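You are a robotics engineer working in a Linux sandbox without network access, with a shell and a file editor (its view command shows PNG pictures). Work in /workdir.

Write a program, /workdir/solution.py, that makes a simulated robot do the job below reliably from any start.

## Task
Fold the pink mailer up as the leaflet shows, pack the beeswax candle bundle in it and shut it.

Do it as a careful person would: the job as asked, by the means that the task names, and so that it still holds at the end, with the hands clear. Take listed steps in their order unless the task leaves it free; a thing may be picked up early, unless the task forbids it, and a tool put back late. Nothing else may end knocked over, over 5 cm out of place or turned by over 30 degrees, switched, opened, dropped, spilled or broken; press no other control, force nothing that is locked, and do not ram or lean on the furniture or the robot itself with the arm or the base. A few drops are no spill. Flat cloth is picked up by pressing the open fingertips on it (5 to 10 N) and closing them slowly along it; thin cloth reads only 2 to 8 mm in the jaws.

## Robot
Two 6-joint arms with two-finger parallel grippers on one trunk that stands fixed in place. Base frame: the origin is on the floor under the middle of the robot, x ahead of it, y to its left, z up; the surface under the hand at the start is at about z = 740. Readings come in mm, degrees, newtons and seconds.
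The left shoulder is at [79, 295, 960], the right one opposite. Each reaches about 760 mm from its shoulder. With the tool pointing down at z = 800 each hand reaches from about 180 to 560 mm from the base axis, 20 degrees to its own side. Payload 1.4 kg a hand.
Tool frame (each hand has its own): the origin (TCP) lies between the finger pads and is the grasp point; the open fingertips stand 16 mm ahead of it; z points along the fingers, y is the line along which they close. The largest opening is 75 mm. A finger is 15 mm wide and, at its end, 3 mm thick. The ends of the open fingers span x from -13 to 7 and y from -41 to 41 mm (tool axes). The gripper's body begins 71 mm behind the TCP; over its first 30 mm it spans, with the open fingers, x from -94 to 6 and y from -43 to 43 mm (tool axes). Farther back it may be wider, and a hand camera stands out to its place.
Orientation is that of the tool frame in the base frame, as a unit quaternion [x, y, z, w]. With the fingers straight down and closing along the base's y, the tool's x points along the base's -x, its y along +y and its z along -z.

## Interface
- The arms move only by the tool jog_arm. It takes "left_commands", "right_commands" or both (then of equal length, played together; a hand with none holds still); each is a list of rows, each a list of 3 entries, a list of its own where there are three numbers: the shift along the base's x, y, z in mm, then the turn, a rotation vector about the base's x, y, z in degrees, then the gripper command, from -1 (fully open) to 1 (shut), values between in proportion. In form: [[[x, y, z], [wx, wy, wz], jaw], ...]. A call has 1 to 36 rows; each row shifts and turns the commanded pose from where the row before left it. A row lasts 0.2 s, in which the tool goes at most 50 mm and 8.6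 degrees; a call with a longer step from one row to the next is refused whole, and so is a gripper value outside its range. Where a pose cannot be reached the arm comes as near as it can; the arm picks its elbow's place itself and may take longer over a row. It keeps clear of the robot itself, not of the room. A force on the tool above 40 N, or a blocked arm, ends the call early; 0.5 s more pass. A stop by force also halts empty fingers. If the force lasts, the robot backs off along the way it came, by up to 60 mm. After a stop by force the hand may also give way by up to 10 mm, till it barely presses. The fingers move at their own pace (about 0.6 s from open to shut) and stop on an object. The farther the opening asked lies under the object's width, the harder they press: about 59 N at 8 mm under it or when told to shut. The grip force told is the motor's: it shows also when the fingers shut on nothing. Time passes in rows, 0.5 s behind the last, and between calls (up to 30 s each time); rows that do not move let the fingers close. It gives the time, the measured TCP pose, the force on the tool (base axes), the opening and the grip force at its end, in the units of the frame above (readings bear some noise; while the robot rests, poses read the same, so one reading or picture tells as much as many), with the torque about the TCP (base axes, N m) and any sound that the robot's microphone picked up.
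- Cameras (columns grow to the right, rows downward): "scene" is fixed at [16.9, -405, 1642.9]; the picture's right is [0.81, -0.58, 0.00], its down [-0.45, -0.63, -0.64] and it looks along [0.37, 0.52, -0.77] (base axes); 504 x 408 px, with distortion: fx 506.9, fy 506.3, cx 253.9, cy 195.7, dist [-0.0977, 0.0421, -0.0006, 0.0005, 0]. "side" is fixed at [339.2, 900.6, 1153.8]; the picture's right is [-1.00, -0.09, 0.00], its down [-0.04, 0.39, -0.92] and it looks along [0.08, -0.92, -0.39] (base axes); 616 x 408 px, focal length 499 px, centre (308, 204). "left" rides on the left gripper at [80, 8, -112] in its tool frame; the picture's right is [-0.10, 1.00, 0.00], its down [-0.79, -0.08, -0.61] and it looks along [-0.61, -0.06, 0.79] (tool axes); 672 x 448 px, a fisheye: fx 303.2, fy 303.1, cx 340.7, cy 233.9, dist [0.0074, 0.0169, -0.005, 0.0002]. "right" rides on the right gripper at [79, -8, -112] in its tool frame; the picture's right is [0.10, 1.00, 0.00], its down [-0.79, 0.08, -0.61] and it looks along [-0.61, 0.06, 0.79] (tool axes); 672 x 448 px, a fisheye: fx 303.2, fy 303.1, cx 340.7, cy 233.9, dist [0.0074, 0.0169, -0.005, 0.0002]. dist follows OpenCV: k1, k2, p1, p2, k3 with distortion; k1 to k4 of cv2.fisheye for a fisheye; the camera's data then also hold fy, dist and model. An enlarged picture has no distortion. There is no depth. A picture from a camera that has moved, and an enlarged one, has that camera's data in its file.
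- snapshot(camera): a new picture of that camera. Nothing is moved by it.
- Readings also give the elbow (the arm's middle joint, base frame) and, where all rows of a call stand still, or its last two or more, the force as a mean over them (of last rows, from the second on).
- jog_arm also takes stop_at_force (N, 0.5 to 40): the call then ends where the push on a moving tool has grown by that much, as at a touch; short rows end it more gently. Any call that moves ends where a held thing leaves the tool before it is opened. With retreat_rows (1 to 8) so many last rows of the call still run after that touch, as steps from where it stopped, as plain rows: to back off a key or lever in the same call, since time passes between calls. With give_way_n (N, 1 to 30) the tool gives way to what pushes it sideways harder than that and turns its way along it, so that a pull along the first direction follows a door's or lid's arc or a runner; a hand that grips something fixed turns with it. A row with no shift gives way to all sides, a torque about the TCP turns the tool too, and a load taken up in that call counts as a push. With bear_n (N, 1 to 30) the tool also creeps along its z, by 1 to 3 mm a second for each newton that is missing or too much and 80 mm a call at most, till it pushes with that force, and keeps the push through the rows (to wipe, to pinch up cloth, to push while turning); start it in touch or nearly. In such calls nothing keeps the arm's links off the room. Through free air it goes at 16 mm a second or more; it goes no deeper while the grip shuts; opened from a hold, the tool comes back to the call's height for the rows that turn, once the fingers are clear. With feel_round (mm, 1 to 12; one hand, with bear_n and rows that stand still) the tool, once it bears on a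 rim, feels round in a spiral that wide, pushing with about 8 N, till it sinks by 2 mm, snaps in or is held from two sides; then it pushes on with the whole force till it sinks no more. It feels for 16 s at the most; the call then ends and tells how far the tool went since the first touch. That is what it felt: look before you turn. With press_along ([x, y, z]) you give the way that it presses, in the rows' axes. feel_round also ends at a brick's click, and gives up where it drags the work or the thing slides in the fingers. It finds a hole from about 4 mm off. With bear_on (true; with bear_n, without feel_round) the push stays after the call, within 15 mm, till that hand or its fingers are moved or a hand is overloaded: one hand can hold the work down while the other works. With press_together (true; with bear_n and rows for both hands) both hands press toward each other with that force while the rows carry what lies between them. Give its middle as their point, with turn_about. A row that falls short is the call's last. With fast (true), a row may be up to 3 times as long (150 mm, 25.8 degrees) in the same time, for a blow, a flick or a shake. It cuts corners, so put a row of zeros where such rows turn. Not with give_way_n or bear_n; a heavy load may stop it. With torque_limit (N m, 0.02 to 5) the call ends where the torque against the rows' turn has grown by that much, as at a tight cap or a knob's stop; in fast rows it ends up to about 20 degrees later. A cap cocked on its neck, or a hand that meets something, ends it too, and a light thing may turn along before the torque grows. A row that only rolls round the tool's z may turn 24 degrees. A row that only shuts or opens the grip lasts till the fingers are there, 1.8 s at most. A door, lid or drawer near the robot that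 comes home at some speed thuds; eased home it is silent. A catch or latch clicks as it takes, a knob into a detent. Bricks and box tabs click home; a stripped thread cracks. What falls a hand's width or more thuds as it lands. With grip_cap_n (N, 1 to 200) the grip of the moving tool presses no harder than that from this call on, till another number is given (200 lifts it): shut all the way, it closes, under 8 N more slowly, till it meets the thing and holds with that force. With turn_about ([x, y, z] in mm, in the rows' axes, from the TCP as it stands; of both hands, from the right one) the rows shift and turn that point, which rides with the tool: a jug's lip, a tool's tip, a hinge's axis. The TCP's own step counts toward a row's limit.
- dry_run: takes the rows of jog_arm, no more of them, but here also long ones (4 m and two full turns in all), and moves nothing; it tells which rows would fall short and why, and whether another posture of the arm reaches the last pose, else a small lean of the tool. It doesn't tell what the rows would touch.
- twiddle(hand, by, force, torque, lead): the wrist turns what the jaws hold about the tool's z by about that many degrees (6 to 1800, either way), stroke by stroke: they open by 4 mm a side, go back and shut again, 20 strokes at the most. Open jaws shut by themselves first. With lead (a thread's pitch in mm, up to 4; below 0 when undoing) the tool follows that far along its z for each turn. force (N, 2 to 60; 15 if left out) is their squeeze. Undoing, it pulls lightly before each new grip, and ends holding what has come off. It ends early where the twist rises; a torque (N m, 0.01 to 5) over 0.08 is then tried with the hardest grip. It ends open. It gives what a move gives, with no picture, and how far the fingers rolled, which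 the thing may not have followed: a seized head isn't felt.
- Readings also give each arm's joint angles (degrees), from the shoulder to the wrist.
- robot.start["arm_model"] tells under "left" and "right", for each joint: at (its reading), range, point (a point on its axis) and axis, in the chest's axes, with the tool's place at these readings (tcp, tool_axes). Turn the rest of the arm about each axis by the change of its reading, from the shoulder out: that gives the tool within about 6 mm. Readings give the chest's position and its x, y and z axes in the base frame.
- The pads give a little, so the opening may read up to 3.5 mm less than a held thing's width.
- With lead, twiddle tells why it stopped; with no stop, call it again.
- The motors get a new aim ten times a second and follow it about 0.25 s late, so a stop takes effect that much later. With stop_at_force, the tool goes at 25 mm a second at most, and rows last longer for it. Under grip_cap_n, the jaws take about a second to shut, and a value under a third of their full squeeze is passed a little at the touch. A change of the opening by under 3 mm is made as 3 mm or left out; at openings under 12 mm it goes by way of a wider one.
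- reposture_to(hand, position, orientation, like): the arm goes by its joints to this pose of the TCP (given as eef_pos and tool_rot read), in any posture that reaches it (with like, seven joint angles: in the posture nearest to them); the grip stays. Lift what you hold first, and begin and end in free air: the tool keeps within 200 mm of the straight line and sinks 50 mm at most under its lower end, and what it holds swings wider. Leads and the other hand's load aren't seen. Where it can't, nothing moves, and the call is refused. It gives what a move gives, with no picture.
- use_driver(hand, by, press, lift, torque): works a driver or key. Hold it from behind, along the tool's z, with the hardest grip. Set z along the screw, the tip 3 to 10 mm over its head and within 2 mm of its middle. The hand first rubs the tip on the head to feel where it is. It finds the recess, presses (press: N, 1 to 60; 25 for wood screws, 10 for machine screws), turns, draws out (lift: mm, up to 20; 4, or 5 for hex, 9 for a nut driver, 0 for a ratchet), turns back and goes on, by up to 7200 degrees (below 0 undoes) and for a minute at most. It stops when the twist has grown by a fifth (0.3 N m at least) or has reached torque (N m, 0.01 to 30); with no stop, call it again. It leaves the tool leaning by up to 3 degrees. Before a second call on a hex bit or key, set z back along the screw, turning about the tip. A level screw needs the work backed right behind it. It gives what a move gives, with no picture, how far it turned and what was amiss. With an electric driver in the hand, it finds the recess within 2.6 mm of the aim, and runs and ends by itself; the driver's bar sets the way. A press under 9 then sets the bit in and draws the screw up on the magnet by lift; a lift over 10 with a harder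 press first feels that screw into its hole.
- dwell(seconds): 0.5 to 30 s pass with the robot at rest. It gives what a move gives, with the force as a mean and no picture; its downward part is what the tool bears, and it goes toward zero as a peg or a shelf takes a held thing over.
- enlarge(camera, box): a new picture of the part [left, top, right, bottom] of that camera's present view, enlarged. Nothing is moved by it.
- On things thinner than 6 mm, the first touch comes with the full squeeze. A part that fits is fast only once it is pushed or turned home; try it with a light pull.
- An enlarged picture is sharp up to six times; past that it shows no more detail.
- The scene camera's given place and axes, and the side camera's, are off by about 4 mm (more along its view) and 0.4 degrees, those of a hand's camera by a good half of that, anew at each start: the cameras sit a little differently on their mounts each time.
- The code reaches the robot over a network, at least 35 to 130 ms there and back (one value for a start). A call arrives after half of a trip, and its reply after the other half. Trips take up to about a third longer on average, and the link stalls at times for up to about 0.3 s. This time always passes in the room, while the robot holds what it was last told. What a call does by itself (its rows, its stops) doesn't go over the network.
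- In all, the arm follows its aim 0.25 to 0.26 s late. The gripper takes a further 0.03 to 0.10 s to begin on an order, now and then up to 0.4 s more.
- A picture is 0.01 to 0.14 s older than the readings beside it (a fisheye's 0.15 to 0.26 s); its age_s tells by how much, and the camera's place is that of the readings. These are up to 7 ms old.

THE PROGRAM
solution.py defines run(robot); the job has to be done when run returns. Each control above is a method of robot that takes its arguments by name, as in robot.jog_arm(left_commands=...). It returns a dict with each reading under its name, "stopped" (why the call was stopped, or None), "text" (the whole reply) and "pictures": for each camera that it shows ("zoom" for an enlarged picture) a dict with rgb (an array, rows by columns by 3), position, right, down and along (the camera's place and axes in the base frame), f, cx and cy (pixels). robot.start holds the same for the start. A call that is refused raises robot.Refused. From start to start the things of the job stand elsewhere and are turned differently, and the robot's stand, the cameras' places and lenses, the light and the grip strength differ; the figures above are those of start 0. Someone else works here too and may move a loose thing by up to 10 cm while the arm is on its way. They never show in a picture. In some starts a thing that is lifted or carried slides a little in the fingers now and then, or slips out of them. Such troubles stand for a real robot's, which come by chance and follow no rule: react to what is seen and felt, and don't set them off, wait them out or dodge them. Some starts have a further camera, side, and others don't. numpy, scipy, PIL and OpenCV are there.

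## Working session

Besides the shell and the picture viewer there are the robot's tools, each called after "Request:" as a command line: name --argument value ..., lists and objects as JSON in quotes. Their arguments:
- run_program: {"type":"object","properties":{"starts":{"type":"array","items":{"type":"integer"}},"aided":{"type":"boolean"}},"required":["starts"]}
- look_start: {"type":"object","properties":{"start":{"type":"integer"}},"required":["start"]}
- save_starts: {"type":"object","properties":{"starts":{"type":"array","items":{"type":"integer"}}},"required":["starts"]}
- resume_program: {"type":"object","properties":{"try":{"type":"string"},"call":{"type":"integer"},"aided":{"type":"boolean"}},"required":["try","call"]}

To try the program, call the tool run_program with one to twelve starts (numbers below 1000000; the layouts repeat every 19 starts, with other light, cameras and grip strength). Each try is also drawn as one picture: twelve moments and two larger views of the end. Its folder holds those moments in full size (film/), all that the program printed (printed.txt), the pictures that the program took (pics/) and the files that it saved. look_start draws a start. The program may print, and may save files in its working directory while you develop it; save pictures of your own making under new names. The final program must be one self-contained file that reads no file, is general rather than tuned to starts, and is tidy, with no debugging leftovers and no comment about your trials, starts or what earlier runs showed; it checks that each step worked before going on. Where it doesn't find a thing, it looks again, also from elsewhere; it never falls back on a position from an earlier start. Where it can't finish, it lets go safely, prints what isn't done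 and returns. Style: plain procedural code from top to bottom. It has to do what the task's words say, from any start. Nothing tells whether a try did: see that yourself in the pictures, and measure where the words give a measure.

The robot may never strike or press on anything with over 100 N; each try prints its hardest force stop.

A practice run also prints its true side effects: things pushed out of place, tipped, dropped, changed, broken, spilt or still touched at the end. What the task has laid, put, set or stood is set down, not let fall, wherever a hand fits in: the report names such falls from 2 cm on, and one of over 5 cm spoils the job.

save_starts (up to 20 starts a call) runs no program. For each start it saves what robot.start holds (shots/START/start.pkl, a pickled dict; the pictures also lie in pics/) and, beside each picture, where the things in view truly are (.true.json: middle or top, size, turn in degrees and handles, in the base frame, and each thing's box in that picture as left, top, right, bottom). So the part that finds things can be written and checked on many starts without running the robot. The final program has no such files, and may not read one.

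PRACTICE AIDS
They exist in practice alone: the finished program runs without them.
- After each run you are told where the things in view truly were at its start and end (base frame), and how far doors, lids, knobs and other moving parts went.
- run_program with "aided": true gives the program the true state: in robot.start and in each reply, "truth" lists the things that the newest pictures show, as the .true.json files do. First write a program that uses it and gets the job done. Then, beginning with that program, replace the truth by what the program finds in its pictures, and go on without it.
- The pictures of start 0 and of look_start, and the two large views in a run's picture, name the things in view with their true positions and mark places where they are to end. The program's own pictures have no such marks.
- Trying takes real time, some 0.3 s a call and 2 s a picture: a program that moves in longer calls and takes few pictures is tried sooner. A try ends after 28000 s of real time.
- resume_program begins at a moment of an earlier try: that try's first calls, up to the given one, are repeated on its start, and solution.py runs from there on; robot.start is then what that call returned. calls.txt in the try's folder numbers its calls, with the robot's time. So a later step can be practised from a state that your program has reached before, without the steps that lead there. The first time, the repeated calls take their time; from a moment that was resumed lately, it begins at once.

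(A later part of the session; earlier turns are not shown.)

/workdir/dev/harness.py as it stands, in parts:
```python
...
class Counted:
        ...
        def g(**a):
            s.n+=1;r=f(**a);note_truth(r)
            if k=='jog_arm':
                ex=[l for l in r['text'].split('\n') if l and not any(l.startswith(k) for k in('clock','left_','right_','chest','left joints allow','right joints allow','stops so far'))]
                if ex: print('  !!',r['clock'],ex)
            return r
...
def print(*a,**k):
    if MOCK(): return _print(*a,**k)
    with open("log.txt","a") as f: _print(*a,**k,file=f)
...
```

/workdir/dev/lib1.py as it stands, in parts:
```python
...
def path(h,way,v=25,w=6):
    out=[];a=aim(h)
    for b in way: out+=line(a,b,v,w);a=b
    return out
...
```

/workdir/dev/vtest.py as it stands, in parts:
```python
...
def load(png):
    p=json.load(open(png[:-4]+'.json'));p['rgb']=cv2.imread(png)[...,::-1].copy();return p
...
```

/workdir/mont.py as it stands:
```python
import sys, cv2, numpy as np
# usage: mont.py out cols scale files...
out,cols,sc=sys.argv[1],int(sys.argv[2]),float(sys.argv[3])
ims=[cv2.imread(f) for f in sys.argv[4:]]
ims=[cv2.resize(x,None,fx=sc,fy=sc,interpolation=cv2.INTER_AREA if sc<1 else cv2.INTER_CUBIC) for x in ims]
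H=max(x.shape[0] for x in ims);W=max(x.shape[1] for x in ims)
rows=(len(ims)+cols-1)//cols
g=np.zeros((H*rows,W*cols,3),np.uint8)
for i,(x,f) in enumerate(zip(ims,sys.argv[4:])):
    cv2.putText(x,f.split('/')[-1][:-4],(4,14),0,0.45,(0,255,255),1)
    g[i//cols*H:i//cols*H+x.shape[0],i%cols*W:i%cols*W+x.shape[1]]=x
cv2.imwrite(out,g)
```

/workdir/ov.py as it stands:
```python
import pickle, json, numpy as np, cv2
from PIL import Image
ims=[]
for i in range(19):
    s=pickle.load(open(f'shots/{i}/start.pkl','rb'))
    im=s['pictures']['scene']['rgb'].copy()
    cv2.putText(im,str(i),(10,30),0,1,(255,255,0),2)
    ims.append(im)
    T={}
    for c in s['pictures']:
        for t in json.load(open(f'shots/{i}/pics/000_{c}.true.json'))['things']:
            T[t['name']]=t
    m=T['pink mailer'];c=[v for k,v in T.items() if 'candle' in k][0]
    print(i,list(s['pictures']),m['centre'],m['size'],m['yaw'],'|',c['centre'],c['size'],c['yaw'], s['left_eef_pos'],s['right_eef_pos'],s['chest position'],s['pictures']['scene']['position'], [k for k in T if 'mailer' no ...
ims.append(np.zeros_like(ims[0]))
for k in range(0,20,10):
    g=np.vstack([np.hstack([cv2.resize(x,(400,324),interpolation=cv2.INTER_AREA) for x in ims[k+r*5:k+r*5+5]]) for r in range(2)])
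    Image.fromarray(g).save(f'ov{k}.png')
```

```bash
cd /workdir && grep -h "stopped in" runs/092_start*/log.txt | grep '!!' | sed -E 's/.*stopped in row [0-9]+ //' | cut -c1-60 | sort | uniq -c; for s in 2 15; do echo "#### $s"; awk '/== raise_front/{f=1} /== fold_ears/{f=0} f' runs/092_start$s/log.txt | grep -v '^e\[' | grep -v '^hold' | cut -c1-170 | head -32; done
```

```text
      3 (left hand): the force on the tool passed its limit at 40 N 
     10 (left hand): the held thing left the tool; the commanded pos
     11 (right hand): the force on the tool passed its limit at 40 N
#### 2
== raise_front call 172
w14.6,g13 e[-1 -1  0.6] r[-0.7 -0 -0.1] F[ 0 7 28] w60.8 g13 w-9.5,g0,a6
[364] pinched: lfe=-13? tu=6 rbe=17 rfe=-13? rt=-0/-4 lw=1 | box [11  3  2] 0
w16.2,g12 e[-0.2 -0.1 0.8] r[-0.4 -0 -0.1] F[-1 8 28] w61.6 g12 w-4.8,g14,a54
[387] pinched: lfe=-13? tu=25 rbe=17 rfe=-13? rt=-0/-4 lw=1/4 | box [11  1  2] 0
[413] lid: ba=41/1 lfe=-13? tu=45/25 rbe=17 lid=4/-1 rfe=-13 rt=-0/-4 lw=1 | box [8 0 1] -0
[431] back: ba=125/42 lfe=-13 tu=-33/45 rbe=6/16 lid=7/2 ro=-3/0 rfe=-13 ri=-0? rt=1/-4 lw=1 | box [11 -3  3] 1 tilt 1
12 e[ 2.7 -6.1 -0.5] r[-1.3 -0.9 0.1] F[-3 6 -0] w2.0 g50 e[ 2.1 -2.3 -1.3] r[-0.5 0.1 -0.7] F[-2 -5 13] w0.0 g39
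[435] back: ba=125/42 lfe=-13 tu=-33/45 rbe=6/16 lid=6/2 ro=-3/0 rfe=-13 ri=-0? rt=1/-4 lw=1 | box [11 -3  3] 1 tilt 1
12 e[ 1.9 -6.4 -0.4] r[-1.2 -0.8 0.2] F[-4 6 -0] w2.0 g50
[437] back: ba=139/42 lfe=-13 tu=-55/45 lbe=-5/0 rbe=-4/16 lid=18/2 rfe=-13 ri=-0? rt=1/-4 lw=1 | box [10 -4  2] -0
12 e[ 2.1 -2.2 3.1] r[-0.8 -0.4 -0.2] F[-4 6 3] w2.0 g50
  see 47 l tu -8/-16(2) lbe -1/-8(6)
[451] end: rw=0/-5 ba=83 lfe=-13 tu=-8/-16 lbe=-1/-8 rbe=5 lid=6 rfe=-13 ri=-0? rt=1/-4 lw=1 | box [9 3 1] 0
== raise_back call 220
  see 48 l tu -8/-16(2) lbe -1/-8(6)
[466] carried: rw=0/-5 ba=80/85 lfe=-13 tu=-8?/-16 lbe=-1/-8 rbe=5 lid=5 rfe=-13 ri=1 rt=1/-4 lw=1 | box [ 84 -80   4] -90 tilt 2
  see 49 l tu -9/-16(2)
[469] end: rw=0/-5 ba=79 lfe=-13 tu=-9/-16 lbe=-1?/-8 rbe=5 lid=5 rfe=-13 ri=1/4 rt=1/-4 lw=1 | box [-4  7  1] 1
== turn_mailer call 229
[492] right back ear: ba=49/80 rbe=126/4
[512] right back ear: ba=63 rbe=148/61
[528] squared: rw=3/-1 ba=92/63 rbe=87 lid=5
[541] right front ear: fr=81/88 lfe=-13 rfe=147/-13
[550] end: fr=81 ba=83 lfe=-13 tu=-10? lid=5 ri=1/6 rt=1/-3 | box [-2  7  1] 0
== ears1 call 265
  !! 570.8 ['the left forearm leant on something, up to 7 N']
  !! 573.1 ['the left forearm leant on something, up to 11 N']
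[577] left back ear: ba=77/82 lbe=25/-1 rbe=87
  see 61 l lbe 24/85(1)
  see 62 l lbe 24/85(1)
[596] squared: rw=1 ba=92/71 lbe=24/85 rbe=87 lid=5 lw=4
#### 15
== raise_front call 122
w17.3,g14 e[0.2 0.2 0.6] r[-0.2 0.2 -0.3] F[ 1 4 27] w63.6 g14 w-9.1,g0,a19
[269] pinched: tu=19 rfe=-14? lfe=-14?/-10 | box [12 -4  2] -0
w17.8,g16 e[-0.7 2.7 0.4] r[ 0.1 0.3 -0.1] F[ 2 6 26] w60.7 g16 w-5.5,g11,a69
[292] pinched: tu=33 rfe=-14? lfe=-14?/-10 | box [13 -5  2] -0
  !! 310.0 ['stopped in row 12 (right hand): the force on the tool passed its limit at 40 N (the readings are from after the stop); the commanded pose is now the measured
folding the back: a move ended early: stopped in row 12 (right hand): the force on the tool passed its limit at 40 N (the readings are from after the stop); the commanded
[310] trouble: lid=3/-0 lw=1 tu=82/33 rfe=-13 lfe=-13?/-10 | box [10 -5  2] -1
[355] lid: ba=44/-1 lid=4 lw=1 tu=42/38 rfe=-13 lfe=-13? | box [ 7 -2  1] -1
[373] back: ba=119/45 lid=6/2 lw=1 tu=-33/45 rfe=-13 lfe=-13 | box [ 5 -6 10] -0 tilt 8
15 e[ 0.3 -3 -1.2] r[-1.3 -0.4 0.1] F[-3 6 -0] w1.9 g57 e[-0.1 -3.8 -3 ] r[-0.7 0.6 -0.5] F[-3 -7 15] w0.0 g0
[377] back: ba=118/45 lid=5 lw=1 tu=-23/45 rfe=-13 lfe=-13 | box [  4 -27   2] -0
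15 e[-0.6 -2.9 -1.3] r[-1 -0.4 0.5] F[-3 6 0] w1.9 g57
[380] back: ba=137/45 lid=13/2 rbe=-3 lbe=-3/1 lw=1 tu=-47/45 rfe=-13 lfe=-13 | box [  3 -29   2] -0
15 e[-0.3 -8.7 4.1] r[-2.6 -0.2 0.3] F[-3 5 3] w2.2 g57
  see 42 l rbe -1/-12(1)
[394] end: ba=81 rbe=-1/-12 lbe=-1/-7 lw=1 rfe=-13 lfe=-13 | box [ 7 -3  1] -1
== raise_back call 190
  see 43 l rbe -1/-12(1)
[409] carried: ba=78 rbe=-1/-12 lbe=-1/-7 lw=1? rfe=-13 lfe=-13 | box [ 82 -74   3] -91 tilt 1
  see 44 l rbe -1/-11(2)
[412] end: ba=78 rbe=-1/-11 lbe=-1?/-7 lw=1 rfe=-13 ri=0/3 lfe=-13 | box [5 3 1] 0
== turn_mailer call 199
  see 45 l rbe -1/-9(2)
  see 46 r rbe -1/-9(2)
[436] right back ear: ba=71/80 rbe=146/-9
[452] squared: ba=92/72 rbe=85 rw=5/-0 lw=1
[465] right front ear: fr=81/88 rfe=147/-13 lfe=-13
[474] end: ba=81 rw=2 tu=-5?/-2 rt=0/-3 fr=81 ri=0/3 lfe=-13 | box [2 6 1] 0
== ears1 call 227
[502] left back ear: ba=74/80 rbe=85 lbe=25/-0
  see 54 l lbe 28/86(1)
```

```bash
cd /workdir && cat > dev/sumlog.py <<'E'
import sys,re,glob
for d in sorted(glob.glob(sys.argv[1]),key=lambda s:int(s.split('start')[1])):
    out=[];t='0'
    for l in open(d+'/log.txt'):
        m=re.match(r'\[(\d+)\]',l)
        if m: t=m[1]
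        if l.startswith('=='): out.append(f'|{l.split()[1]}@{t}')
        elif re.match(r'w-?\d',l): 
            m=re.search(r'w(-?[\d.]+),g(\d+),a(-?\d+)',l);out.append(f"P{l.split(',')[0][1:]}/{m[3] if m else 'x'}")
        elif '!!' in l:
            if 'passed its limit' in l: out.append('STOP'+('L' if '(left' in l else 'R')+t)
            elif 'leant' in l: out.append('LEAN'+t)
            elif 'heard' in l: out.append('<'+re.search(r'heard: ([^\']*)',l)[1].replace(', ',',')+'>')
            elif 'left the tool' in l: out.append('~')
            else: out.append('!!'+l[12:60].strip())
        elif l.startswith('TROUBLE') or 'SEE FAILED' in l: out.append(l.strip()[:60])
        elif re.match(r'[a-z ]+: (a move|the |some|a fin)',l) and 'passed its' not in l: out.append('{'+l.strip()[:70]+'}')
    print(d.split('_')[-1],' '.join(out))
E
python3 dev/sumlog.py 'runs/092_*' | cut -c1-700
```

```text
start0 |find_mailer@2 |calibrate@40 |clear_bundle@64 P15.6/4 P16.7/x {fetching the blank: the left hand cannot reach [457. 135. 876.]} TROUBLE the left hand cannot reach [457. 135. 877.]
start2 |find_mailer@3 |calibrate@38 |clear_bundle@56 P17.1/52 P17.0/106 |bring_blank@152 |cal2@183 P16.8/0 P18.0/0 P15.8/0 P16.2/6 P16.9/53 P15.5/79 |raise_front@341 P14.6/6 P16.2/54 |raise_back@451 |turn_mailer@469 |ears1@550 LEAN550 LEAN550 |fold_ears@620 ~ STOPR700 {locking: something is in the way of the left arm} SEE FAILED 75 left [ 50. 124.] SEE FAILED 76 left [47. 55.] {locking: something is in the way of the left arm} STOPR902 TROUBLE a move ended early: stopped in row 2 (right hand): t
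start6 |find_mailer@2 |calibrate@36 |clear_bundle@56 P15.2/53 P12.4/83 |bring_blank@131 |cal2@164 P14.4/13 P16.7/62 ~ |raise_front@241 P18.0/21 P18.2/70 |raise_back@352 |turn_mailer@371 |ears1@434 |fold_ears@513 STOPR586 STOPR674 SEE FAILED 72 left [70. 66.] SEE FAILED 73 left [64. 70.] SEE FAILED 75 left [87. 42.] STOPR795 ~ STOPR885 SEE FAILED 89 left [53. 77.] SEE FAILED 90 left [42. 85.] SEE FAILED 92 left [88. 60.] SEE FAILED 94 left [62. 74.] SEE FAILED 95 left [59. 76.] SEE FAILED 97 left [86. 45.] TROUBLE locking did not work
start7 |find_mailer@4 |calibrate@40 |clear_bundle@60 P16.7/16 P16.4/55 P11.3/100 |bring_blank@140 |cal2@172 |raise_front@203 P14.6/19 P16.5/69 |raise_back@316 |turn_mailer@334 TROUBLE folding the back did not work
start9 |find_mailer@3 |calibrate@38 |clear_bundle@57 STOPL57 TROUBLE the right hand cannot reach [ 302. -340. 1030.]
start14 |find_mailer@3 |calibrate@38 |clear_bundle@58 P17.5/53 P17.0/83 |bring_blank@182 |cal2@216 P15.7/8 P18.4/56 P12.5/109 |raise_front@306 P16.9/x P-11.6/21 P17.4/71 |raise_back@417 |turn_mailer@434 |ears1@544 |fold_ears@674 STOPR741 ~ STOPR829 ~ TROUBLE locking did not work
start15 |find_mailer@3 |calibrate@38 |clear_bundle@57 P16.8/3 P16.8/17 P16.6/68 |bring_blank@182 |cal2@215 |raise_front@245 P17.3/19 P17.8/69 STOPR292 |raise_back@394 |turn_mailer@412 |ears1@474 |fold_ears@542 ~ ~ STOPR657 STOPL661 ~ SEE FAILED 76 left [69. 30.] TROUBLE locking did not work
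start17 |find_mailer@2 |calibrate@38 |clear_bundle@60 P17.0/22 P16.3/76 ~ |bring_blank@128 |cal2@164 |raise_front@196 P14.5/20 P17.1/69 |raise_back@314 |turn_mailer@334 |ears1@398 |fold_ears@468 <click,click> |side1@562 STOPR628 <click,click> TROUBLE locking did not work
```

```bash
cd /workdir && grep -h '^w-\?[0-9]' runs/092_start*/log.txt | sed -E 's/ r\[[^]]*\]//' | cut -c1-110
```

```text
w15.6,g14 e[ 0.4 0.5 -0.9] F[-2 -4 26] w67.0 g14 w-8.8,g0,a4
w16.7,g14 e[-0.1 0.9 -1 ] F[ 2 -4 24] w67.3 g14   !! 105.1 ['stopped in row 11 (left hand): the force on the t
w17.5,g13 e[-3  1.1 -3 ] F[ 5 1 22] w68.3 g13 w-5.2,g15,a53
w17.0,g13 e[ 0.1 0.3 -2.3] F[ 5 1 20] w62.6 g13 w-8.9,g8,a83
w15.7,g12 e[ 4  2.6 -0 ] F[ 2 -5 19] w67.0 g12 w-9.5,g0,a8
w18.4,g15 e[ 2.4 1.9 -1 ] F[ 1 -5 19] w68.7 g15 w-3.4,g14,a56
w12.5,g8 e[ 2.1 0.2 -0.6] F[-0 -5 18] w57.1 g8 w-10.3,g0,a109
w16.9,g14 e[-0.3 -1.4 -0.4] F[-1 5 26] w63.2 g14   !! 326.7 ['stopped in row 16 (left hand): the held thing le
w-11.6,g0,a21
w17.4,g14 e[ 0.3 2.3 -0.4] F[-1 6 26] w58.8 g14 w-4.3,g11,a71
w16.8,g13 e[-2 -0.1 -1.5] F[-1 -5 26] w68.2 g13 w-10.8,g0,a3
w16.8,g11 e[-1.1 -0.7 -1.8] F[-0 -6 26] w67.9 g11 w-11.7,g0,a17
w16.6,g12 e[-3.1 -2.5 -2.8] F[-1 -5 25] w64.8 g12 w-4.0,g10,a68
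w17.3,g14 e[0.2 0.2 0.6] F[ 1 4 27] w63.6 g14 w-9.1,g0,a19
w17.8,g16 e[-0.7 2.7 0.4] F[ 2 6 26] w60.7 g16 w-5.5,g11,a69
w17.0,g12 e[-0.2 -0.7 1.3] F[-3 -6 26] w68.4 g12 w-10.4,g0,a22
w16.3,g10 e[-0.9 -2.9 0.3] F[-1 -6 25] w62.6 g10 w-3.1,g10,a76
w14.5,g15 e[-0.2 0.4 0.9] F[ 1 4 28] w60.8 g15 w-9.2,g0,a20
w17.1,g14 e[0.1 2 0.8] F[ 1 6 28] w59.4 g14 w-4.5,g12,a69
w17.1,g12 e[ 0.3 0 -2.3] F[ 5 0 24] w67.9 g12 w-5.6,g11,a52
w17.0,g12 e[ 3.2 -1.9 -3 ] F[ 6 3 24] w62.8 g12 w-11.1,g0,a106
w16.8,g12 e[ 3.5 1.1 -0.7] F[ 1 -4 19] w68.2 g12 w-9.7,g0,a0
w18.0,g14 e[ 2.9 1.3 -1.1] F[-0 -5 19] w69.4 g14 w-10.8,g0,a0
w15.8,g12 e[ 1.9 -0.1 -0.3] F[ 1 -5 18] w67.1 g12 w-10.7,g0,a0
w16.2,g12 e[ 2.3 0.5 -1.4] F[-1 -3 18] w67.5 g12 w-8.4,g0,a6
w16.9,g13 e[ 3  0.3 -1.2] F[ 2 -5 18] w67.5 g13 w-3.8,g13,a53
w15.5,g11 e[ 2.5 -2.2 -0.9] F[-1 -5 19] w60.8 g11 w-3.2,g11,a79
w14.6,g13 e[-1 -1  0.6] F[ 0 7 28] w60.8 g13 w-9.5,g0,a6
w16.2,g12 e[-0.2 -0.1 0.8] F[-1 8 28] w61.6 g12 w-4.8,g14,a54
w15.2,g14 e[-2.7 -0.8 -1 ] F[ 3 3 21] w57.8 g14 w-5.4,g12,a53
w12.4,g10 e[-0.2 0.6 -0.3] F[ 4 -1 17] w50.4 g10 w-5.1,g9,a83
w14.4,g15 e[2 0.8 0.7] F[ 1 -6 19] w65.8 g15 w-10.1,g0,a13
w16.7,g12 e[3 0.6 0.6] F[ 2 -7 18] w65.5 g12 w-2.2,g12,a62
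w18.0,g16 e[-0.7 0.5 0.5] F[ 0 4 26] w64.3 g16 w-10.3,g0,a21
w18.2,g9 e[-1.6 3.1 0.3] F[-0 6 26] w60.0 g9 w-3.9,g10,a70
w16.7,g14 e[-1.5 -1.5 0 ] F[-2 -7 25] w68.1 g14 w-8.5,g0,a16
w16.4,g14 e[-1.4 -3.1 -0.2] F[-1 -8 24] w64.8 g14 w-2.8,g14,a55
w11.3,g3 e[-0.9 1.2 -0.9] F[-2 -7 24] w56.1 g3 w-11.2,g0,a100
w14.6,g15 e[-0.9 -0.3 0.2] F[ 1 6 26] w60.9 g15 w-9.7,g0,a19
w16.5,g12 e[-1.1 0.9 -0.3] F[ 0 6 24] w59.1 g12 w-5.1,g11,a69
```

```bash
cd /workdir && ls runs | grep -E '^06[0-4]' | tr '\n' ' '; ls runs/063_start6 | head -20; grep -n "def pinch_pose" -A26 src_090/d_steps.py; grep -n "PRESS =" src_090/a_model.py; cat runs/063_start*/printed.txt | cut -c1-200 | head -40
```

```text
060_start6 061_start6 062_start6 063_start6 064_start6 calls.txt
ck_probe.pkl
film
film.png
pics
printed.txt
see_019.pkl
see_020.pkl
see_021.pkl
see_022.pkl
see_023.pkl
see_024.pkl
see_025.pkl
see_026.pkl
see_027.pkl
see_028.pkl
see_029.pkl
see_030.pkl
solution.py
81:def pinch_pose(flap, tilt, gap, z, press=0, share=1.0, inset=17):
82-    out = flap["out"]
83-    return at(1, (*(flap["crease"] - inset * out), z), flap["roll"], -tilt * out, gap, -out, (0, 0, -press), share)
84-
85-
86-def pinch_up(hand, flap, rise):
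87-    """Raises a flap some way: one finger stands on the card behind the crease, the other takes the edge up."""
88-    wide = flap["length"] + 23
89-    hover(hand, lambda: pinch_pose(flap, 0, wide, 70))
90-    start = max(angle(flap["name"]), 0)
91-    span = flap["length"] * cos(start) - start / 15
92-    move({hand: [pinch_pose(flap, -1.5, wide, 25)]})
93-    move({hand: [pinch_pose(flap, -1.5, wide, 7)]}, step=7, free=True)
94-    move({hand: [pinch_pose(flap, -1.5, wide, 3), pinch_pose(flap, -1.5, wide, 1, 10, 0.5)]}, step=3)
95-    pressed = pinch_pose(flap, -1.5, span + 17, 1, PRESS, 0.8)
96-    move({hand: [pinch_pose(flap, -1.5, span + 17, 1, 10, 0.5), pressed]})
97-    move({hand: [dict(pressed, gap=span + 10)]}, rest=0, grip_cap_n=14)
98-    print(f"w{opening(hand)-span:.1f},g{S['reading'][hand+'_finger_force']:.0f}", end=' ')
99-    bent(flap["name"], start + 15, 10)
100-    move({hand: [dict(pinch_pose(flap, tilt, span + 12 * cos(tilt), 1, PRESS - tilt / 12, 1, 12), gap=span - 1 - tilt / 12)
101-                 for tilt in rise * sin(np.linspace(4, 90, 20))]}, rest=0)
102-    print(f"w{opening(hand)-span:.1f},g{S['reading'][hand+'_finger_force']:.0f},a{tru(flap['name']):.0f}")
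103-    move({hand: [pinch_pose(flap, rise, wide - 5, 1, 8, 1, 12), pinch_pose(flap, rise - 5, wide, 1, 3, 1, 12)]},
104-         rest=2, grip_cap_n=200)
105-    move({hand: [pinch_pose(flap, rise - 5, wide, 4, inset=12), pinch_pose(flap, rise / 2, wide, 70, inset=4)]}, rest=2)
106-    look(hand);show('pinched')
107-
9:PRESS = 22.0
21 12 0 s0 w12.9,g10,a0,r0.1,F16 w10.0,g10,a17,r-1.3,F18 
21 12 1 s1 w13.6,g16,a1,r-0.4,F19 w12.9,g10,a18,r-1.8,F18 
21 12 -1 s2 w10.3,g5,a2,r0.8,F18 w3.1,g11,a18,r-0.9,F17 
21 12 0.5 s2 w15.8,g13,a2,r-0.1,F18 w14.8,g7,a19,r-1.9,F18 
21 16 0 s3 w15.1,g9,a3,r0.2,F18 w13.9,g10,a19,r-2.0,F18 
21 16 1 s3 w15.8,g11,a4,r-0.3,F18 w14.4,g12,a19,r-1.9,F17 
21 16 -1 s4 w10.8,g5,a4,r0.8,F18 w9.3,g9,a18,r-1.6,F18 
21 16 0.5 s4 w15.3,g11,a4,r-0.2,F19 w12.4,g11,a19,r-1.8,F18 
24 14 0 s4 w14.6,g16,a4,r0.1,F20 w13.6,g10,a19,r-2.0,F20 
24 14 1 s4 w16.3,g15,a5,r-0.3,F21 w15.6,g9,a19,r-2.1,F21 
24 14 -1 s4 w11.0,g11,a4,r0.8,F20 w9.1,g11,a19,r-0.8,F20 
24 14 0.5 s4 w15.3,g16,a4,r-0.5,F22 w14.1,g10,a22,r-2.3,F22 
[490] end: fr=5 rw=14? tu=18? | box [-0 -3  2] -1
== probe call 225
```

```bash
cd /workdir && awk '/== ears1/{f=1} /== fold_ears/{f=0} f' runs/092_start15/log.txt | cut -c1-170 | head -24; echo; awk '/== turn_mailer/{f=1} /== fold_ears/{f=0} f' runs/092_start2/log.txt | grep -A1 -E "back ear:|^hold" | cut -c1-170 | head -20; cat dev/ov.py; python3 -c "
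import json
for s in (2,15):
    d=json.load(open(f'shots/{s}/pics/000_scene.true.json')) if __import__('os').path.exists(f'shots/{s}/pics/000_scene.true.json') else None
    if d: print([ (t['name'],t.get('centre'),t.get('size')) for t in (d if isinstance(d,list) else d.get('things',d)) if 'mailer' not in t['name']])
"
```

```text
== ears1 call 227
hold e[ 0.1 -2.3 2.4] r[ 1  0.9 -2.5] F[ 6 -6 25] w0.0 g0
[502] left back ear: ba=74/80 rbe=85 lbe=25/-0
e[1.3 9.1 3.6] r[ 1.6 -0.5 0.1] F[-1 -3 3] w0.0 g42
  see 54 l lbe 28/86(1)
[520] squared: ba=92/68 lid=3 rbe=85 rw=1 lbe=28 lw=6/2
e[-2  2.8 -2.7] r[ 0.5 -0.1 0.3] F[-1 7 -3] w0.0 g42
[533] left front ear: fr=82 rfe=86 lfe=152/-13
e[ 2.9 -2  1.3] r[-0.1 -0.5 -0.6] F[-2 -2 1] w0.0 g42
[542] end: ba=81 lbe=28 lw=2 tu=-5? rt=0/-3 fr=82 ri=0?/3 | box [3 6 1] -0

hold e[-3.7 -0.4 2.1] r[-0.2 0.8 0.8] F[-6 -4 23] w0.0 g39
[492] right back ear: ba=49/80 rbe=126/4
e[-3.4 -3.6 0.4] r[-0.4 0.4 1.1] F[ 2 -5 2] w0.0 g39
[512] right back ear: ba=63 rbe=148/61
e[-2.1 5.9 6.2] r[ 1.4 0.6 -0.1] F[ 3 -3 4] w0.0 g38
--
hold e[ 0.8 -2.2 0.6] r[-0.5 -0.6 -0.2] F[ 3 -2 24] w0.0 g38
  !! 570.8 ['the left forearm leant on something, up to 7 N']
--
[577] left back ear: ba=77/82 lbe=25/-1 rbe=87
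e[2 9.7 8.5] r[ 1.9 -1.1 0.3] F[-2 -3 2] w0.0 g39
# ov.py out.png true|belief scale files... : overlays of dumped looks
import sys;sys.path.insert(0,'/workdir/dev')
from vtest import *
def restore(f):
    A,B,p,T=pickle.load(open(f,'rb'));ARM.update(A);BELIEF.update(B);S['robot']=R();S['robot'].p=p
    if 'q' in p: S['reading']={p['name']+'_joint angles':np.insert(np.degrees(p['q']),2,0)}
    return take_picture(p['name']),T
def to_truth(T,place=True):
    for k,v in T.items():
        if k in PANELS: value(k)[:]=v
    if place: value('place')[:]=T['box'][0],T['box'][1],T['box'][3]
if __name__=='__main__':
    ims=[]
    for f in sys.argv[4:]:
        pic,T=restore(f)
        if sys.argv[2]=="true": to_truth(T)
        if sys.argv[2]=="fit": see(pic)
        pic['rgb']=(255*(pic['rgb']/255.)**.7).astype('u1');ims.append(overlay(pic,float(sys.argv[3])))
    H=max(i.shape[0] for i in ims);W=max(i.shape[1] for i in ims);ims=[cv2.copyMakeBorder(i,0,H-i.shape[0],0,W-i.shape[1],0) for i in ims]
    if len(ims)%2 and len(ims)>1: ims.append(ims[0]*0)
    cv2.imwrite(sys.argv[1],np.vstack([np.hstack(ims[k:k+2]) for k in range(0,len(ims),2)]))
[('beeswax candle bundle', [300.0, -224.0, 757.0], [142.0, 51.0, 34.0])]
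[('beeswax candle bundle', [242.0, -292.0, 757.0], [142.0, 51.0, 34.0])]
```

```bash
cd /workdir && cat src/c_vision.py
```

```text
# ---------------------------------------------------------------- seeing

def take_picture(camera):
    """A camera's new picture with its tint (above 0 on pink card, below 0 on the green table), its pinkness from
    0 to 1, and where no dark part of the robot is in the way."""
    picture = dict(S["robot"].snapshot(camera=camera)["pictures"][camera], name=camera)
    red, green, blue = cv2.GaussianBlur(picture["rgb"].astype("f4"), (0, 0), 0.7).transpose(2, 0, 1)
    tint = (red - green) / (red + green + 20)
    pink = np.clip((tint - np.maximum(0.9 * green - blue, 0) / (green + 10) - 0.02) / 0.1, 0, 1)
    dark = cleaned((abs(tint) < 0.075) & (green < 0.62 * np.percentile(green, 80)), 6)
    picture.update(tint=tint, pink=pink, clear=1 - cv2.dilate(dark, np.ones((5, 5))).astype("f4"))
    if camera in ARM:
        picture["q"] = read_joints(S["reading"], camera)
    return picture


def cleaned(mask, width=3):
    return cv2.morphologyEx(mask.astype("u1"), cv2.MORPH_OPEN, np.ones((width, width)))


def screws(axes, points):
    """The motion of space (shift over turn) for a degree about each of these axes through its point."""
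    return np.radians(np.c_[np.cross(points, axes), axes]).T


def camera_of(picture):
    """The camera's true place and axes, and how each part of the belief moves it."""
    name, slot = picture["name"], BELIEF["slot"]
    place = np.array(picture["position"])
    axes = Rotation.from_matrix(np.array([picture["right"], picture["down"], picture["along"]]).T).as_matrix()
    moves = np.zeros((6, len(BELIEF["mean"])))
    if name in ARM:
        tcp, tool = forward(ARM[name]["chain"], picture["q"])[:2]
        true_tcp, true_tool, jacobian, points = forward(ARM[name]["chain"],
                                                        picture["q"] + np.radians(value(name + " joints")))
        turn = true_tool @ tool.T
        place, axes = true_tcp + value(name + " shift") + turn @ (place - tcp), turn @ axes
        moves[:, slot[name + " joints"]] = screws(jacobian[3:].T, points)
        moves[:, slot[name + " shift"]] = np.eye(6, 3)
    moves[:, slot[name]] = np.c_[np.r_[axes, np.zeros((3, 3))], screws(axes.T, place)]
    return place + axes @ value(name)[:3], axes @ turned(value(name)[3:]), moves


def project(picture, camera, points):
    seen = (points - camera[0]) @ camera[1]
    x, y, z = seen[..., 0], seen[..., 1], seen[..., 2]
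    k = picture.get("dist", np.zeros(5))
    if picture.get("model") == "fisheye":
        radius = np.hypot(x, y) + 1e-9
        off = np.minimum(np.arctan2(radius, z), 1.6)
        gain = off * np.polyval([*k[::-1], 1], off ** 2) / radius
        x, y = x * gain, y * gain
    else:
        x, y = x / np.maximum(z, 1), y / np.maximum(z, 1)
        square = np.minimum(x * x + y * y, 1)
        gain = np.polyval([k[4], k[1], k[0], 1], square)
        x, y = (x * gain + 2 * k[2] * x * y + k[3] * (square + 2 * x * x),
                y * gain + 2 * k[3] * x * y + k[2] * (square + 2 * y * y))
    return np.stack([x * picture["f"] + picture["cx"], y * picture.get("fy", picture["f"]) + picture["cy"]], -1)


def sample(image, pixels):
    return cv2.remap(image, pixels[..., 0].astype("f4"), pixels[..., 1].astype("f4"), cv2.INTER_LINEAR)


def unit(vectors):
    return vectors / (np.linalg.norm(vectors, axis=-1, keepdims=True) + 1e-9)


def depth_to_card(places, eye, rays):
    """How far these rays go before they meet the mailer."""
    depth = np.full(len(rays), np.inf)
    for name, (turn, shift) in places.items():
        start, ways = (eye - shift) @ turn, rays @ turn
        for face in (0, CARD):
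            far = (face - start[2]) / (ways[:, 2] + 1e-9)
            depth = np.where(covers(PANELS[name], start + far[:, None] * ways) & (far > 0), np.minimum(depth, far), depth)
    return depth


def visible_rim(eye):
    """Where an eye sees pink end, against the room or at the card's grey cut: points, ways outward and panels."""
    places, parts = panel_places(), []
    for index, (name, (turn, shift)) in enumerate(places.items()):
        points, ways = PANELS[name]["rim"]
        points, ways, outward = points @ turn.T + shift, ways @ turn.T, np.cross(ways, UP) @ turn.T
        facing = np.sign((eye - points[0]) @ turn[:, 2]) * turn[:, 2]
        across = unit(np.cross(ways, points - eye))
        across *= np.sign((across * outward).sum(1))[:, None]
        band = -CARD * across @ facing
        parts.append(np.c_[points + facing * CARD / 2, across, band, PANELS[name]["cut"], np.full(len(points), index)])
    parts = np.vstack(parts)
    points, across, band, cut, panel = parts[:, :3], parts[:, 3:6], parts[:, 6:7], parts[:, 7] > 0, parts[:, 8].astype(int)
    far_side = points + np.maximum(band, 0) * across
    probes = np.vstack([points - 3.5 * across, points - 1.2 * across, far_side + 1.2 * across, far_side + 3.5 * across])
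    depth = depth_to_card(places, eye, unit(probes - eye)).reshape(4, -1) - np.linalg.norm(points - eye, axis=1)
    inside, outside = np.isfinite(depth[:2]).all(0), np.isfinite(depth[2:])
    grey = cut & (band[:, 0] > 1.2) & (depth[2] > -3) & (depth[1] > -25)
    near, far = inside & (grey | ~outside.any(0)), grey & outside.all(0)
    return np.r_[points[near], far_side[far]], np.r_[across[near], -across[far]], np.r_[panel[near], panel[far]]


def rim_pixels(picture, camera, rim):
    """Each rim point's pixel and the normal there."""
    points, across = rim[:2]
    pixels = project(picture, camera, points)
    along = project(picture, camera, points + np.cross(across, unit(points - camera[0]))) - pixels
    normal = unit(along[:, ::-1] * [1, -1])
    return pixels, normal * np.sign(((project(picture, camera, points + across) - pixels) * normal).sum(1))[:, None]


def find_edges(picture, pixels, normal, reach):
    """Along each normal the offset at which pink ends, and whether it ends within reach."""
    steps = np.arange(-np.ceil(reach.max()) - 3, np.ceil(reach.max()) + 3.1, 0.5)
    lines = pixels[:, None] + steps[:, None] * normal[:, None]
    pink, clear = sample(picture["pink"], lines), sample(picture["clear"], lines)
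    fall, steps = pink[:, 2:-6] - pink[:, 6:-2], steps[4:-4]
    peak = (fall >= np.roll(fall, 1, 1)) & (fall >= np.roll(fall, -1, 1)) & (fall > 0.2) & (abs(steps) < reach[:, None])
    peak &= (pink[:, :-8] > 0.7) & (clear[:, 8:] > 0.5)
    best = np.clip((peak / (1 + abs(steps))).argmax(1), 1, len(steps) - 2)
    before, top, after = (fall[np.arange(len(best)), best + k] for k in (-1, 0, 1))
    return steps[best] + 0.25 * np.clip((before - after) / np.minimum(before - 2 * top + after, -1e-6), -1, 1), peak.any(1)


def edge_slopes(picture, camera, rim, normal):
    """By how many pixels each rim point moves along its normal with each part of the belief; pixels a mm."""
    points, panel, slot = rim[0], rim[2], BELIEF["slot"]
    pixels = project(picture, camera, points)
    pull = np.array([((project(picture, camera, points + way) - pixels) * normal).sum(1) for way in np.eye(3)]).T
    wrench = np.c_[pull, np.cross(points, pull)]
    slopes = -wrench @ camera[2]
    slopes[:, slot["place"]] = wrench @ np.c_[np.eye(6, 2), screws(UP[None], from_box((0, 0, 0)))]
    for name, (turn, shift) in list(panel_places().items())[1:]:
        carried = np.array([name in hinges_of(child) for child in PANELS])[panel]
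        hinge = screws((turn @ PANELS[name]["axis"])[None], turn @ PANELS[name]["crease"] + shift)
        slopes[:, slot[name]] = carried[:, None] * (wrench @ hinge)
    return slopes, np.linalg.norm(pull, axis=1)


def fit_edges(picture, prior, reaches):
    """Moves the belief so that the mailer's rim lies on the picture's edges; gives the new covariance."""
    cov, weights = BELIEF["cov"], np.linalg.inv(BELIEF["cov"])
    for widest in reaches:
        camera = camera_of(picture)
        rim = visible_rim(camera[0])
        pixels, normal = rim_pixels(picture, camera, rim)
        slopes, scale = edge_slopes(picture, camera, rim, normal)
        reach = np.minimum(3 + 3 * np.sqrt(((slopes @ BELIEF["cov"]) * slopes).sum(1)), widest)
        offset, found = find_edges(picture, pixels, normal, reach)
        slopes, offset, noise = slopes[found], offset[found], 0.8 + 0.7 * scale[found]
        step = np.zeros(len(prior))
        for _ in range(6):
            trust = 1 / (1 + ((offset - slopes @ step) / (0.5 + widest / 5)) ** 2) / noise ** 2
            cov = np.linalg.inv(weights + (slopes.T * trust) @ slopes)
            step = cov @ (slopes.T @ (trust * offset) + weights @ (prior - BELIEF["mean"]))
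        BELIEF["mean"] += step
    return (cov + cov.T) / 2


def evidence(picture, reach):
    """For each rim point up to 1 where the picture bears it out, below 0 where it speaks against it; its panel."""
    camera = camera_of(picture)
    rim = visible_rim(camera[0])
    pixels, normal = rim_pixels(picture, camera, rim)
    offset, found = find_edges(picture, pixels, normal, np.full(len(pixels), reach))
    clear = sample(picture["clear"], pixels[:, None] + normal[:, None] * [[-reach], [0], [reach]]).min(1)
    return np.where(found, 1 - (offset / reach) ** 2, -0.6 * clear), rim[2]


def scan_fold(picture, name, expected):
    """Tries a fold at many angles and keeps the one that the picture and the expectation favour."""
    spread = doubt(name)[0]
    tries = expected + np.arange(-3 * spread, 3 * spread, 2.5)
    tries, scores = tries[(tries > (-2 if PANELS[name]["parent"] == "base" else -40)) & (tries < 125)], []
    for degrees in tries:
        value(name)[:] = degrees
        scores.append(evidence(picture, 6)[0].sum() - ((degrees - expected) / spread) ** 2)
    value(name)[:] = tries[np.argmax(scores)]


def search_place(picture, span, turns):
    """Tries the mailer at many places round the expected one and keeps the best."""
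    camera, (x, y, yaw) = camera_of(picture), value("place")
    grid = np.arange(-span, span + 1, 9.0)
    shifts = np.array(np.meshgrid(grid, grid, [0.0])).reshape(3, -1, 1).transpose(1, 2, 0)
    kind = cv2.blur((2 * picture["pink"] - 1) * picture["clear"], (3, 3))
    best = (-np.inf, x, y, yaw)
    for turn in turns:
        value("place")[:] = x, y, yaw + turn
        points, across = (part[::4] for part in visible_rim(camera[0])[:2])
        inside, outside = (sample(kind, project(picture, camera, points + step * across + shifts)) for step in (-7, 7))
        score = np.maximum(np.minimum(inside, -outside), 0).sum(1) + 0.7 * np.minimum(inside, 0).sum(1)
        best = max(best, (score.max(), *(shifts[score.argmax(), 0, :2] + (x, y)), wrap(yaw + turn)))
    value("place")[:] = best[1:]


def settle(picture, prior):
    """Fits the mailer to a picture, scanning the doubtful folds; gives the covariance, the votes and their panels."""
    fit_edges(picture, prior, (30, 18, 10, 6))
    for name in FOLDS:
        if doubt(name)[0] > 4.5:
            scan_fold(picture, name, prior[BELIEF["slot"][name]][0])
    return fit_edges(picture, prior, (9, 6, 4, 3)), *evidence(picture, 3.5)


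def see(picture):
    """Brings the belief in line with a picture; leaves it as it was and gives False where the two do not agree."""
    prior, spread = BELIEF["mean"].copy(), BELIEF["cov"].copy()
    if doubt("place")[0] > 25:
        turns = np.arange(-180, 180, 5)
        search_place(picture, min(2.5 * doubt("place")[0], 300), turns[abs(turns) < 3 * doubt("place")[2]])
        if doubt("place")[0] > 200:
            prior = BELIEF["mean"].copy()
    cov, votes, panels = settle(picture, prior)
    for index, name in enumerate(FOLDS, 1):
        if votes[panels == index].sum() < -3 and votes.clip(0).sum() > 25:
            kept = {key: BELIEF[key].copy() for key in ("mean", "cov")}
            for hinge in hinges_of(name):
                expect(hinge, angle(hinge), 25)
            again = settle(picture, prior)
            if min(again[1].clip(0).sum() - votes.clip(0).sum(), again[1].sum() - votes.sum()) > 8:
                cov, votes, panels = again
            else:
                BELIEF.update(kept)
    S["votes"] = votes[votes > 0].sum(), -votes[votes < 0].sum()  #D
    agrees = votes.clip(0).sum() > 25 - 2 * votes.clip(None, 0).sum()
    BELIEF.update(mean=BELIEF["mean"] if agrees else prior, cov=cov if agrees else spread)
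    return agrees


def fingertip_near(picture, pixel):
    """The middle of the dark fingertip's end near this pixel."""
    window = np.mgrid[-16:16:0.25, -14:14:0.25][::-1].transpose(1, 2, 0) + pixel
    light = sample(picture["rgb"].max(2).astype("f4"), window)
    dark = light < (np.percentile(light, 4) + np.percentile(light[:24], 10)) / 2
    blobs = cv2.connectedComponents(dark.astype("u1"))[1]
    return window[blobs == np.bincount(blobs[-1], dark[-1]).argmax()][:480].mean(0)


def see_fingertips(picture):
    """The open fingertips in a hand's picture tell how its camera sits on the hand."""
    hand, cov = picture["name"], BELIEF["cov"]
    tip, tool = fingertips(hand, picture["q"])
    ends = tip + np.array([(4.3, k * (opening(hand) / 2 + 2.5), -1) for k in (-1, 1)]) @ tool.T
    expected = project(picture, camera_of(picture), ends)
    slopes = np.zeros((4, len(cov)))
    for k in np.arange(len(cov))[BELIEF["slot"][hand]]:
        BELIEF["mean"][k] += 1
        slopes[:, k] = (project(picture, camera_of(picture), ends) - expected).ravel()
        BELIEF["mean"][k] -= 1
    miss = np.array([fingertip_near(picture, pixel) - pixel for pixel in expected]).ravel()
    weights = np.linalg.inv(slopes @ cov @ slopes.T + 1.2 * np.eye(4))
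    if miss @ weights @ miss < 16:
        gain = cov @ slopes.T @ weights
        BELIEF["mean"] += gain @ miss
        BELIEF["cov"] = cov - gain @ slopes @ cov


def follow(picture):
    """Finds the mailer in a hand's picture; gives by how many mm it lies off the expected place."""
    before = value("place").copy()
    for name in ARM:
        expect(name + " joints", value(name + " joints"), 0.1)
    if not see(picture):
        for name in FOLDS:
            expect(name, angle(name), 12)
        if not see(picture):
            expect("place", before, [45, 45, 20])
            if not (see(take_picture("scene")) | see(picture)):
                raise Trouble("the mailer is not seen where it should be")
    return np.linalg.norm((value("place") - before) * [1, 1, 2])


def look(hand):
    return follow(take_picture(hand))


def look_which(hand, *guesses):
    """Looks at the mailer where some folds may be in one of several states, each a dict of their angles."""
    picture, mean, cov, scores = take_picture(hand), BELIEF["mean"], BELIEF["cov"], []
    for guess in guesses:
        BELIEF.update(mean=mean.copy(), cov=cov.copy())
        for name, degrees in guess.items():
            expect(name, degrees, 7)
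        scores.append(settle(picture, BELIEF["mean"].copy())[1].sum())
    print('which', np.round(scores))  #D
    BELIEF.update(mean=mean, cov=cov)
    for name, degrees in guesses[np.argmax(scores)].items():
        expect(name, degrees, 7)
    follow(picture)


def top_view(picture, height):
    """Points 2 mm apart on a level plane, the picture's colours there, and which lie within the green table."""
    points = np.mgrid[40:760:2.0, -680:600:2.0, TABLE + height:TABLE + height + 1][..., 0].transpose(1, 2, 0)
    pixels = project(picture, camera_of(picture), points)
    table = cleaned(sample(picture["tint"], pixels) < -0.06, 9)
    if table.any():
        cv2.fillConvexPoly(table, cv2.convexHull(cv2.findNonZero(table)), 1)
    return points[..., :2], sample(picture["rgb"], pixels).astype("f4").transpose(2, 0, 1), table > 0


def find_bundle(picture):
    """The middle and direction of the yellow wax in a picture and whether the whole bundle shows, or None."""
    points, (red, green, blue), table = top_view(picture, 24)
    wax = cleaned(table & (red > green) & (green > 1.6 * blue + 8))
    if wax.sum() < 30:
        return None
    densest = points.reshape(-1, 2)[cv2.blur(wax.astype("f4"), (41, 41)).argmax()]
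    spots = points[(wax > 0) & (np.linalg.norm(points - densest, axis=2) < 150)]
    axes = np.linalg.eigh(np.cov(spots.T))[1]
    low, high = np.percentile(spots @ axes, (1, 99), axis=0)
    width, length = high - low
    return dict(centre=axes @ (low + high) / 2, yaw=np.degrees(np.arctan2(axes[1, 1], axes[0, 1])),
                whole=42 < width < 72 and 118 < length < 156)
```

```bash
cd /workdir && python3 dev/ov.py /tmp/o.png fit 1.0 runs/092_start15/see_053.pkl runs/092_start15/see_054.pkl runs/092_start2/see_060.pkl runs/092_start2/see_061.pkl && echo ok
```

```text
ok
```

View /tmp/o.png

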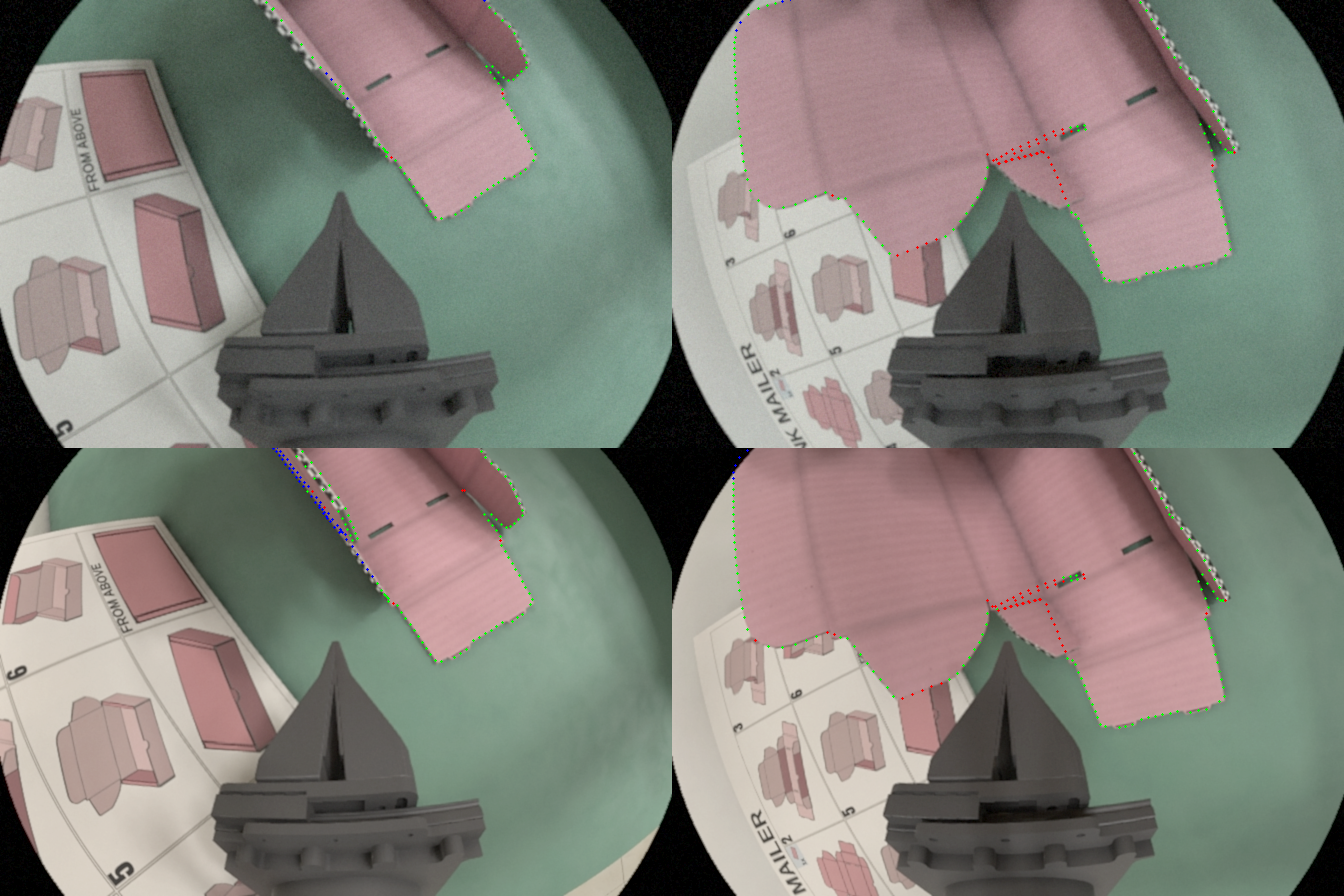

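```bash
cd /workdir && ls runs/092_start2/film | tr '\n' ' '; ls shots/2/pics; python3 mont.py /tmp/m.png 2 1.0 shots/2/pics/000_side.png shots/9/pics/000_side.png shots/2/pics/000_scene.png shots/9/pics/000_scene.png 2>&1 | tail -1
```

```text
00_0s.png 01_34s.png 02_68s.png 03_94s.png 04_139s.png 05_199s.png 06_277s.png 07_401s.png 08_553s.png 09_649s.png 10_761s.png 11_903s.png 000_left.json
000_left.png
000_left.true.json
000_right.json
000_right.png
000_right.true.json
000_scene.json
000_scene.png
000_scene.true.json
000_side.json
000_side.png
000_side.true.json
```

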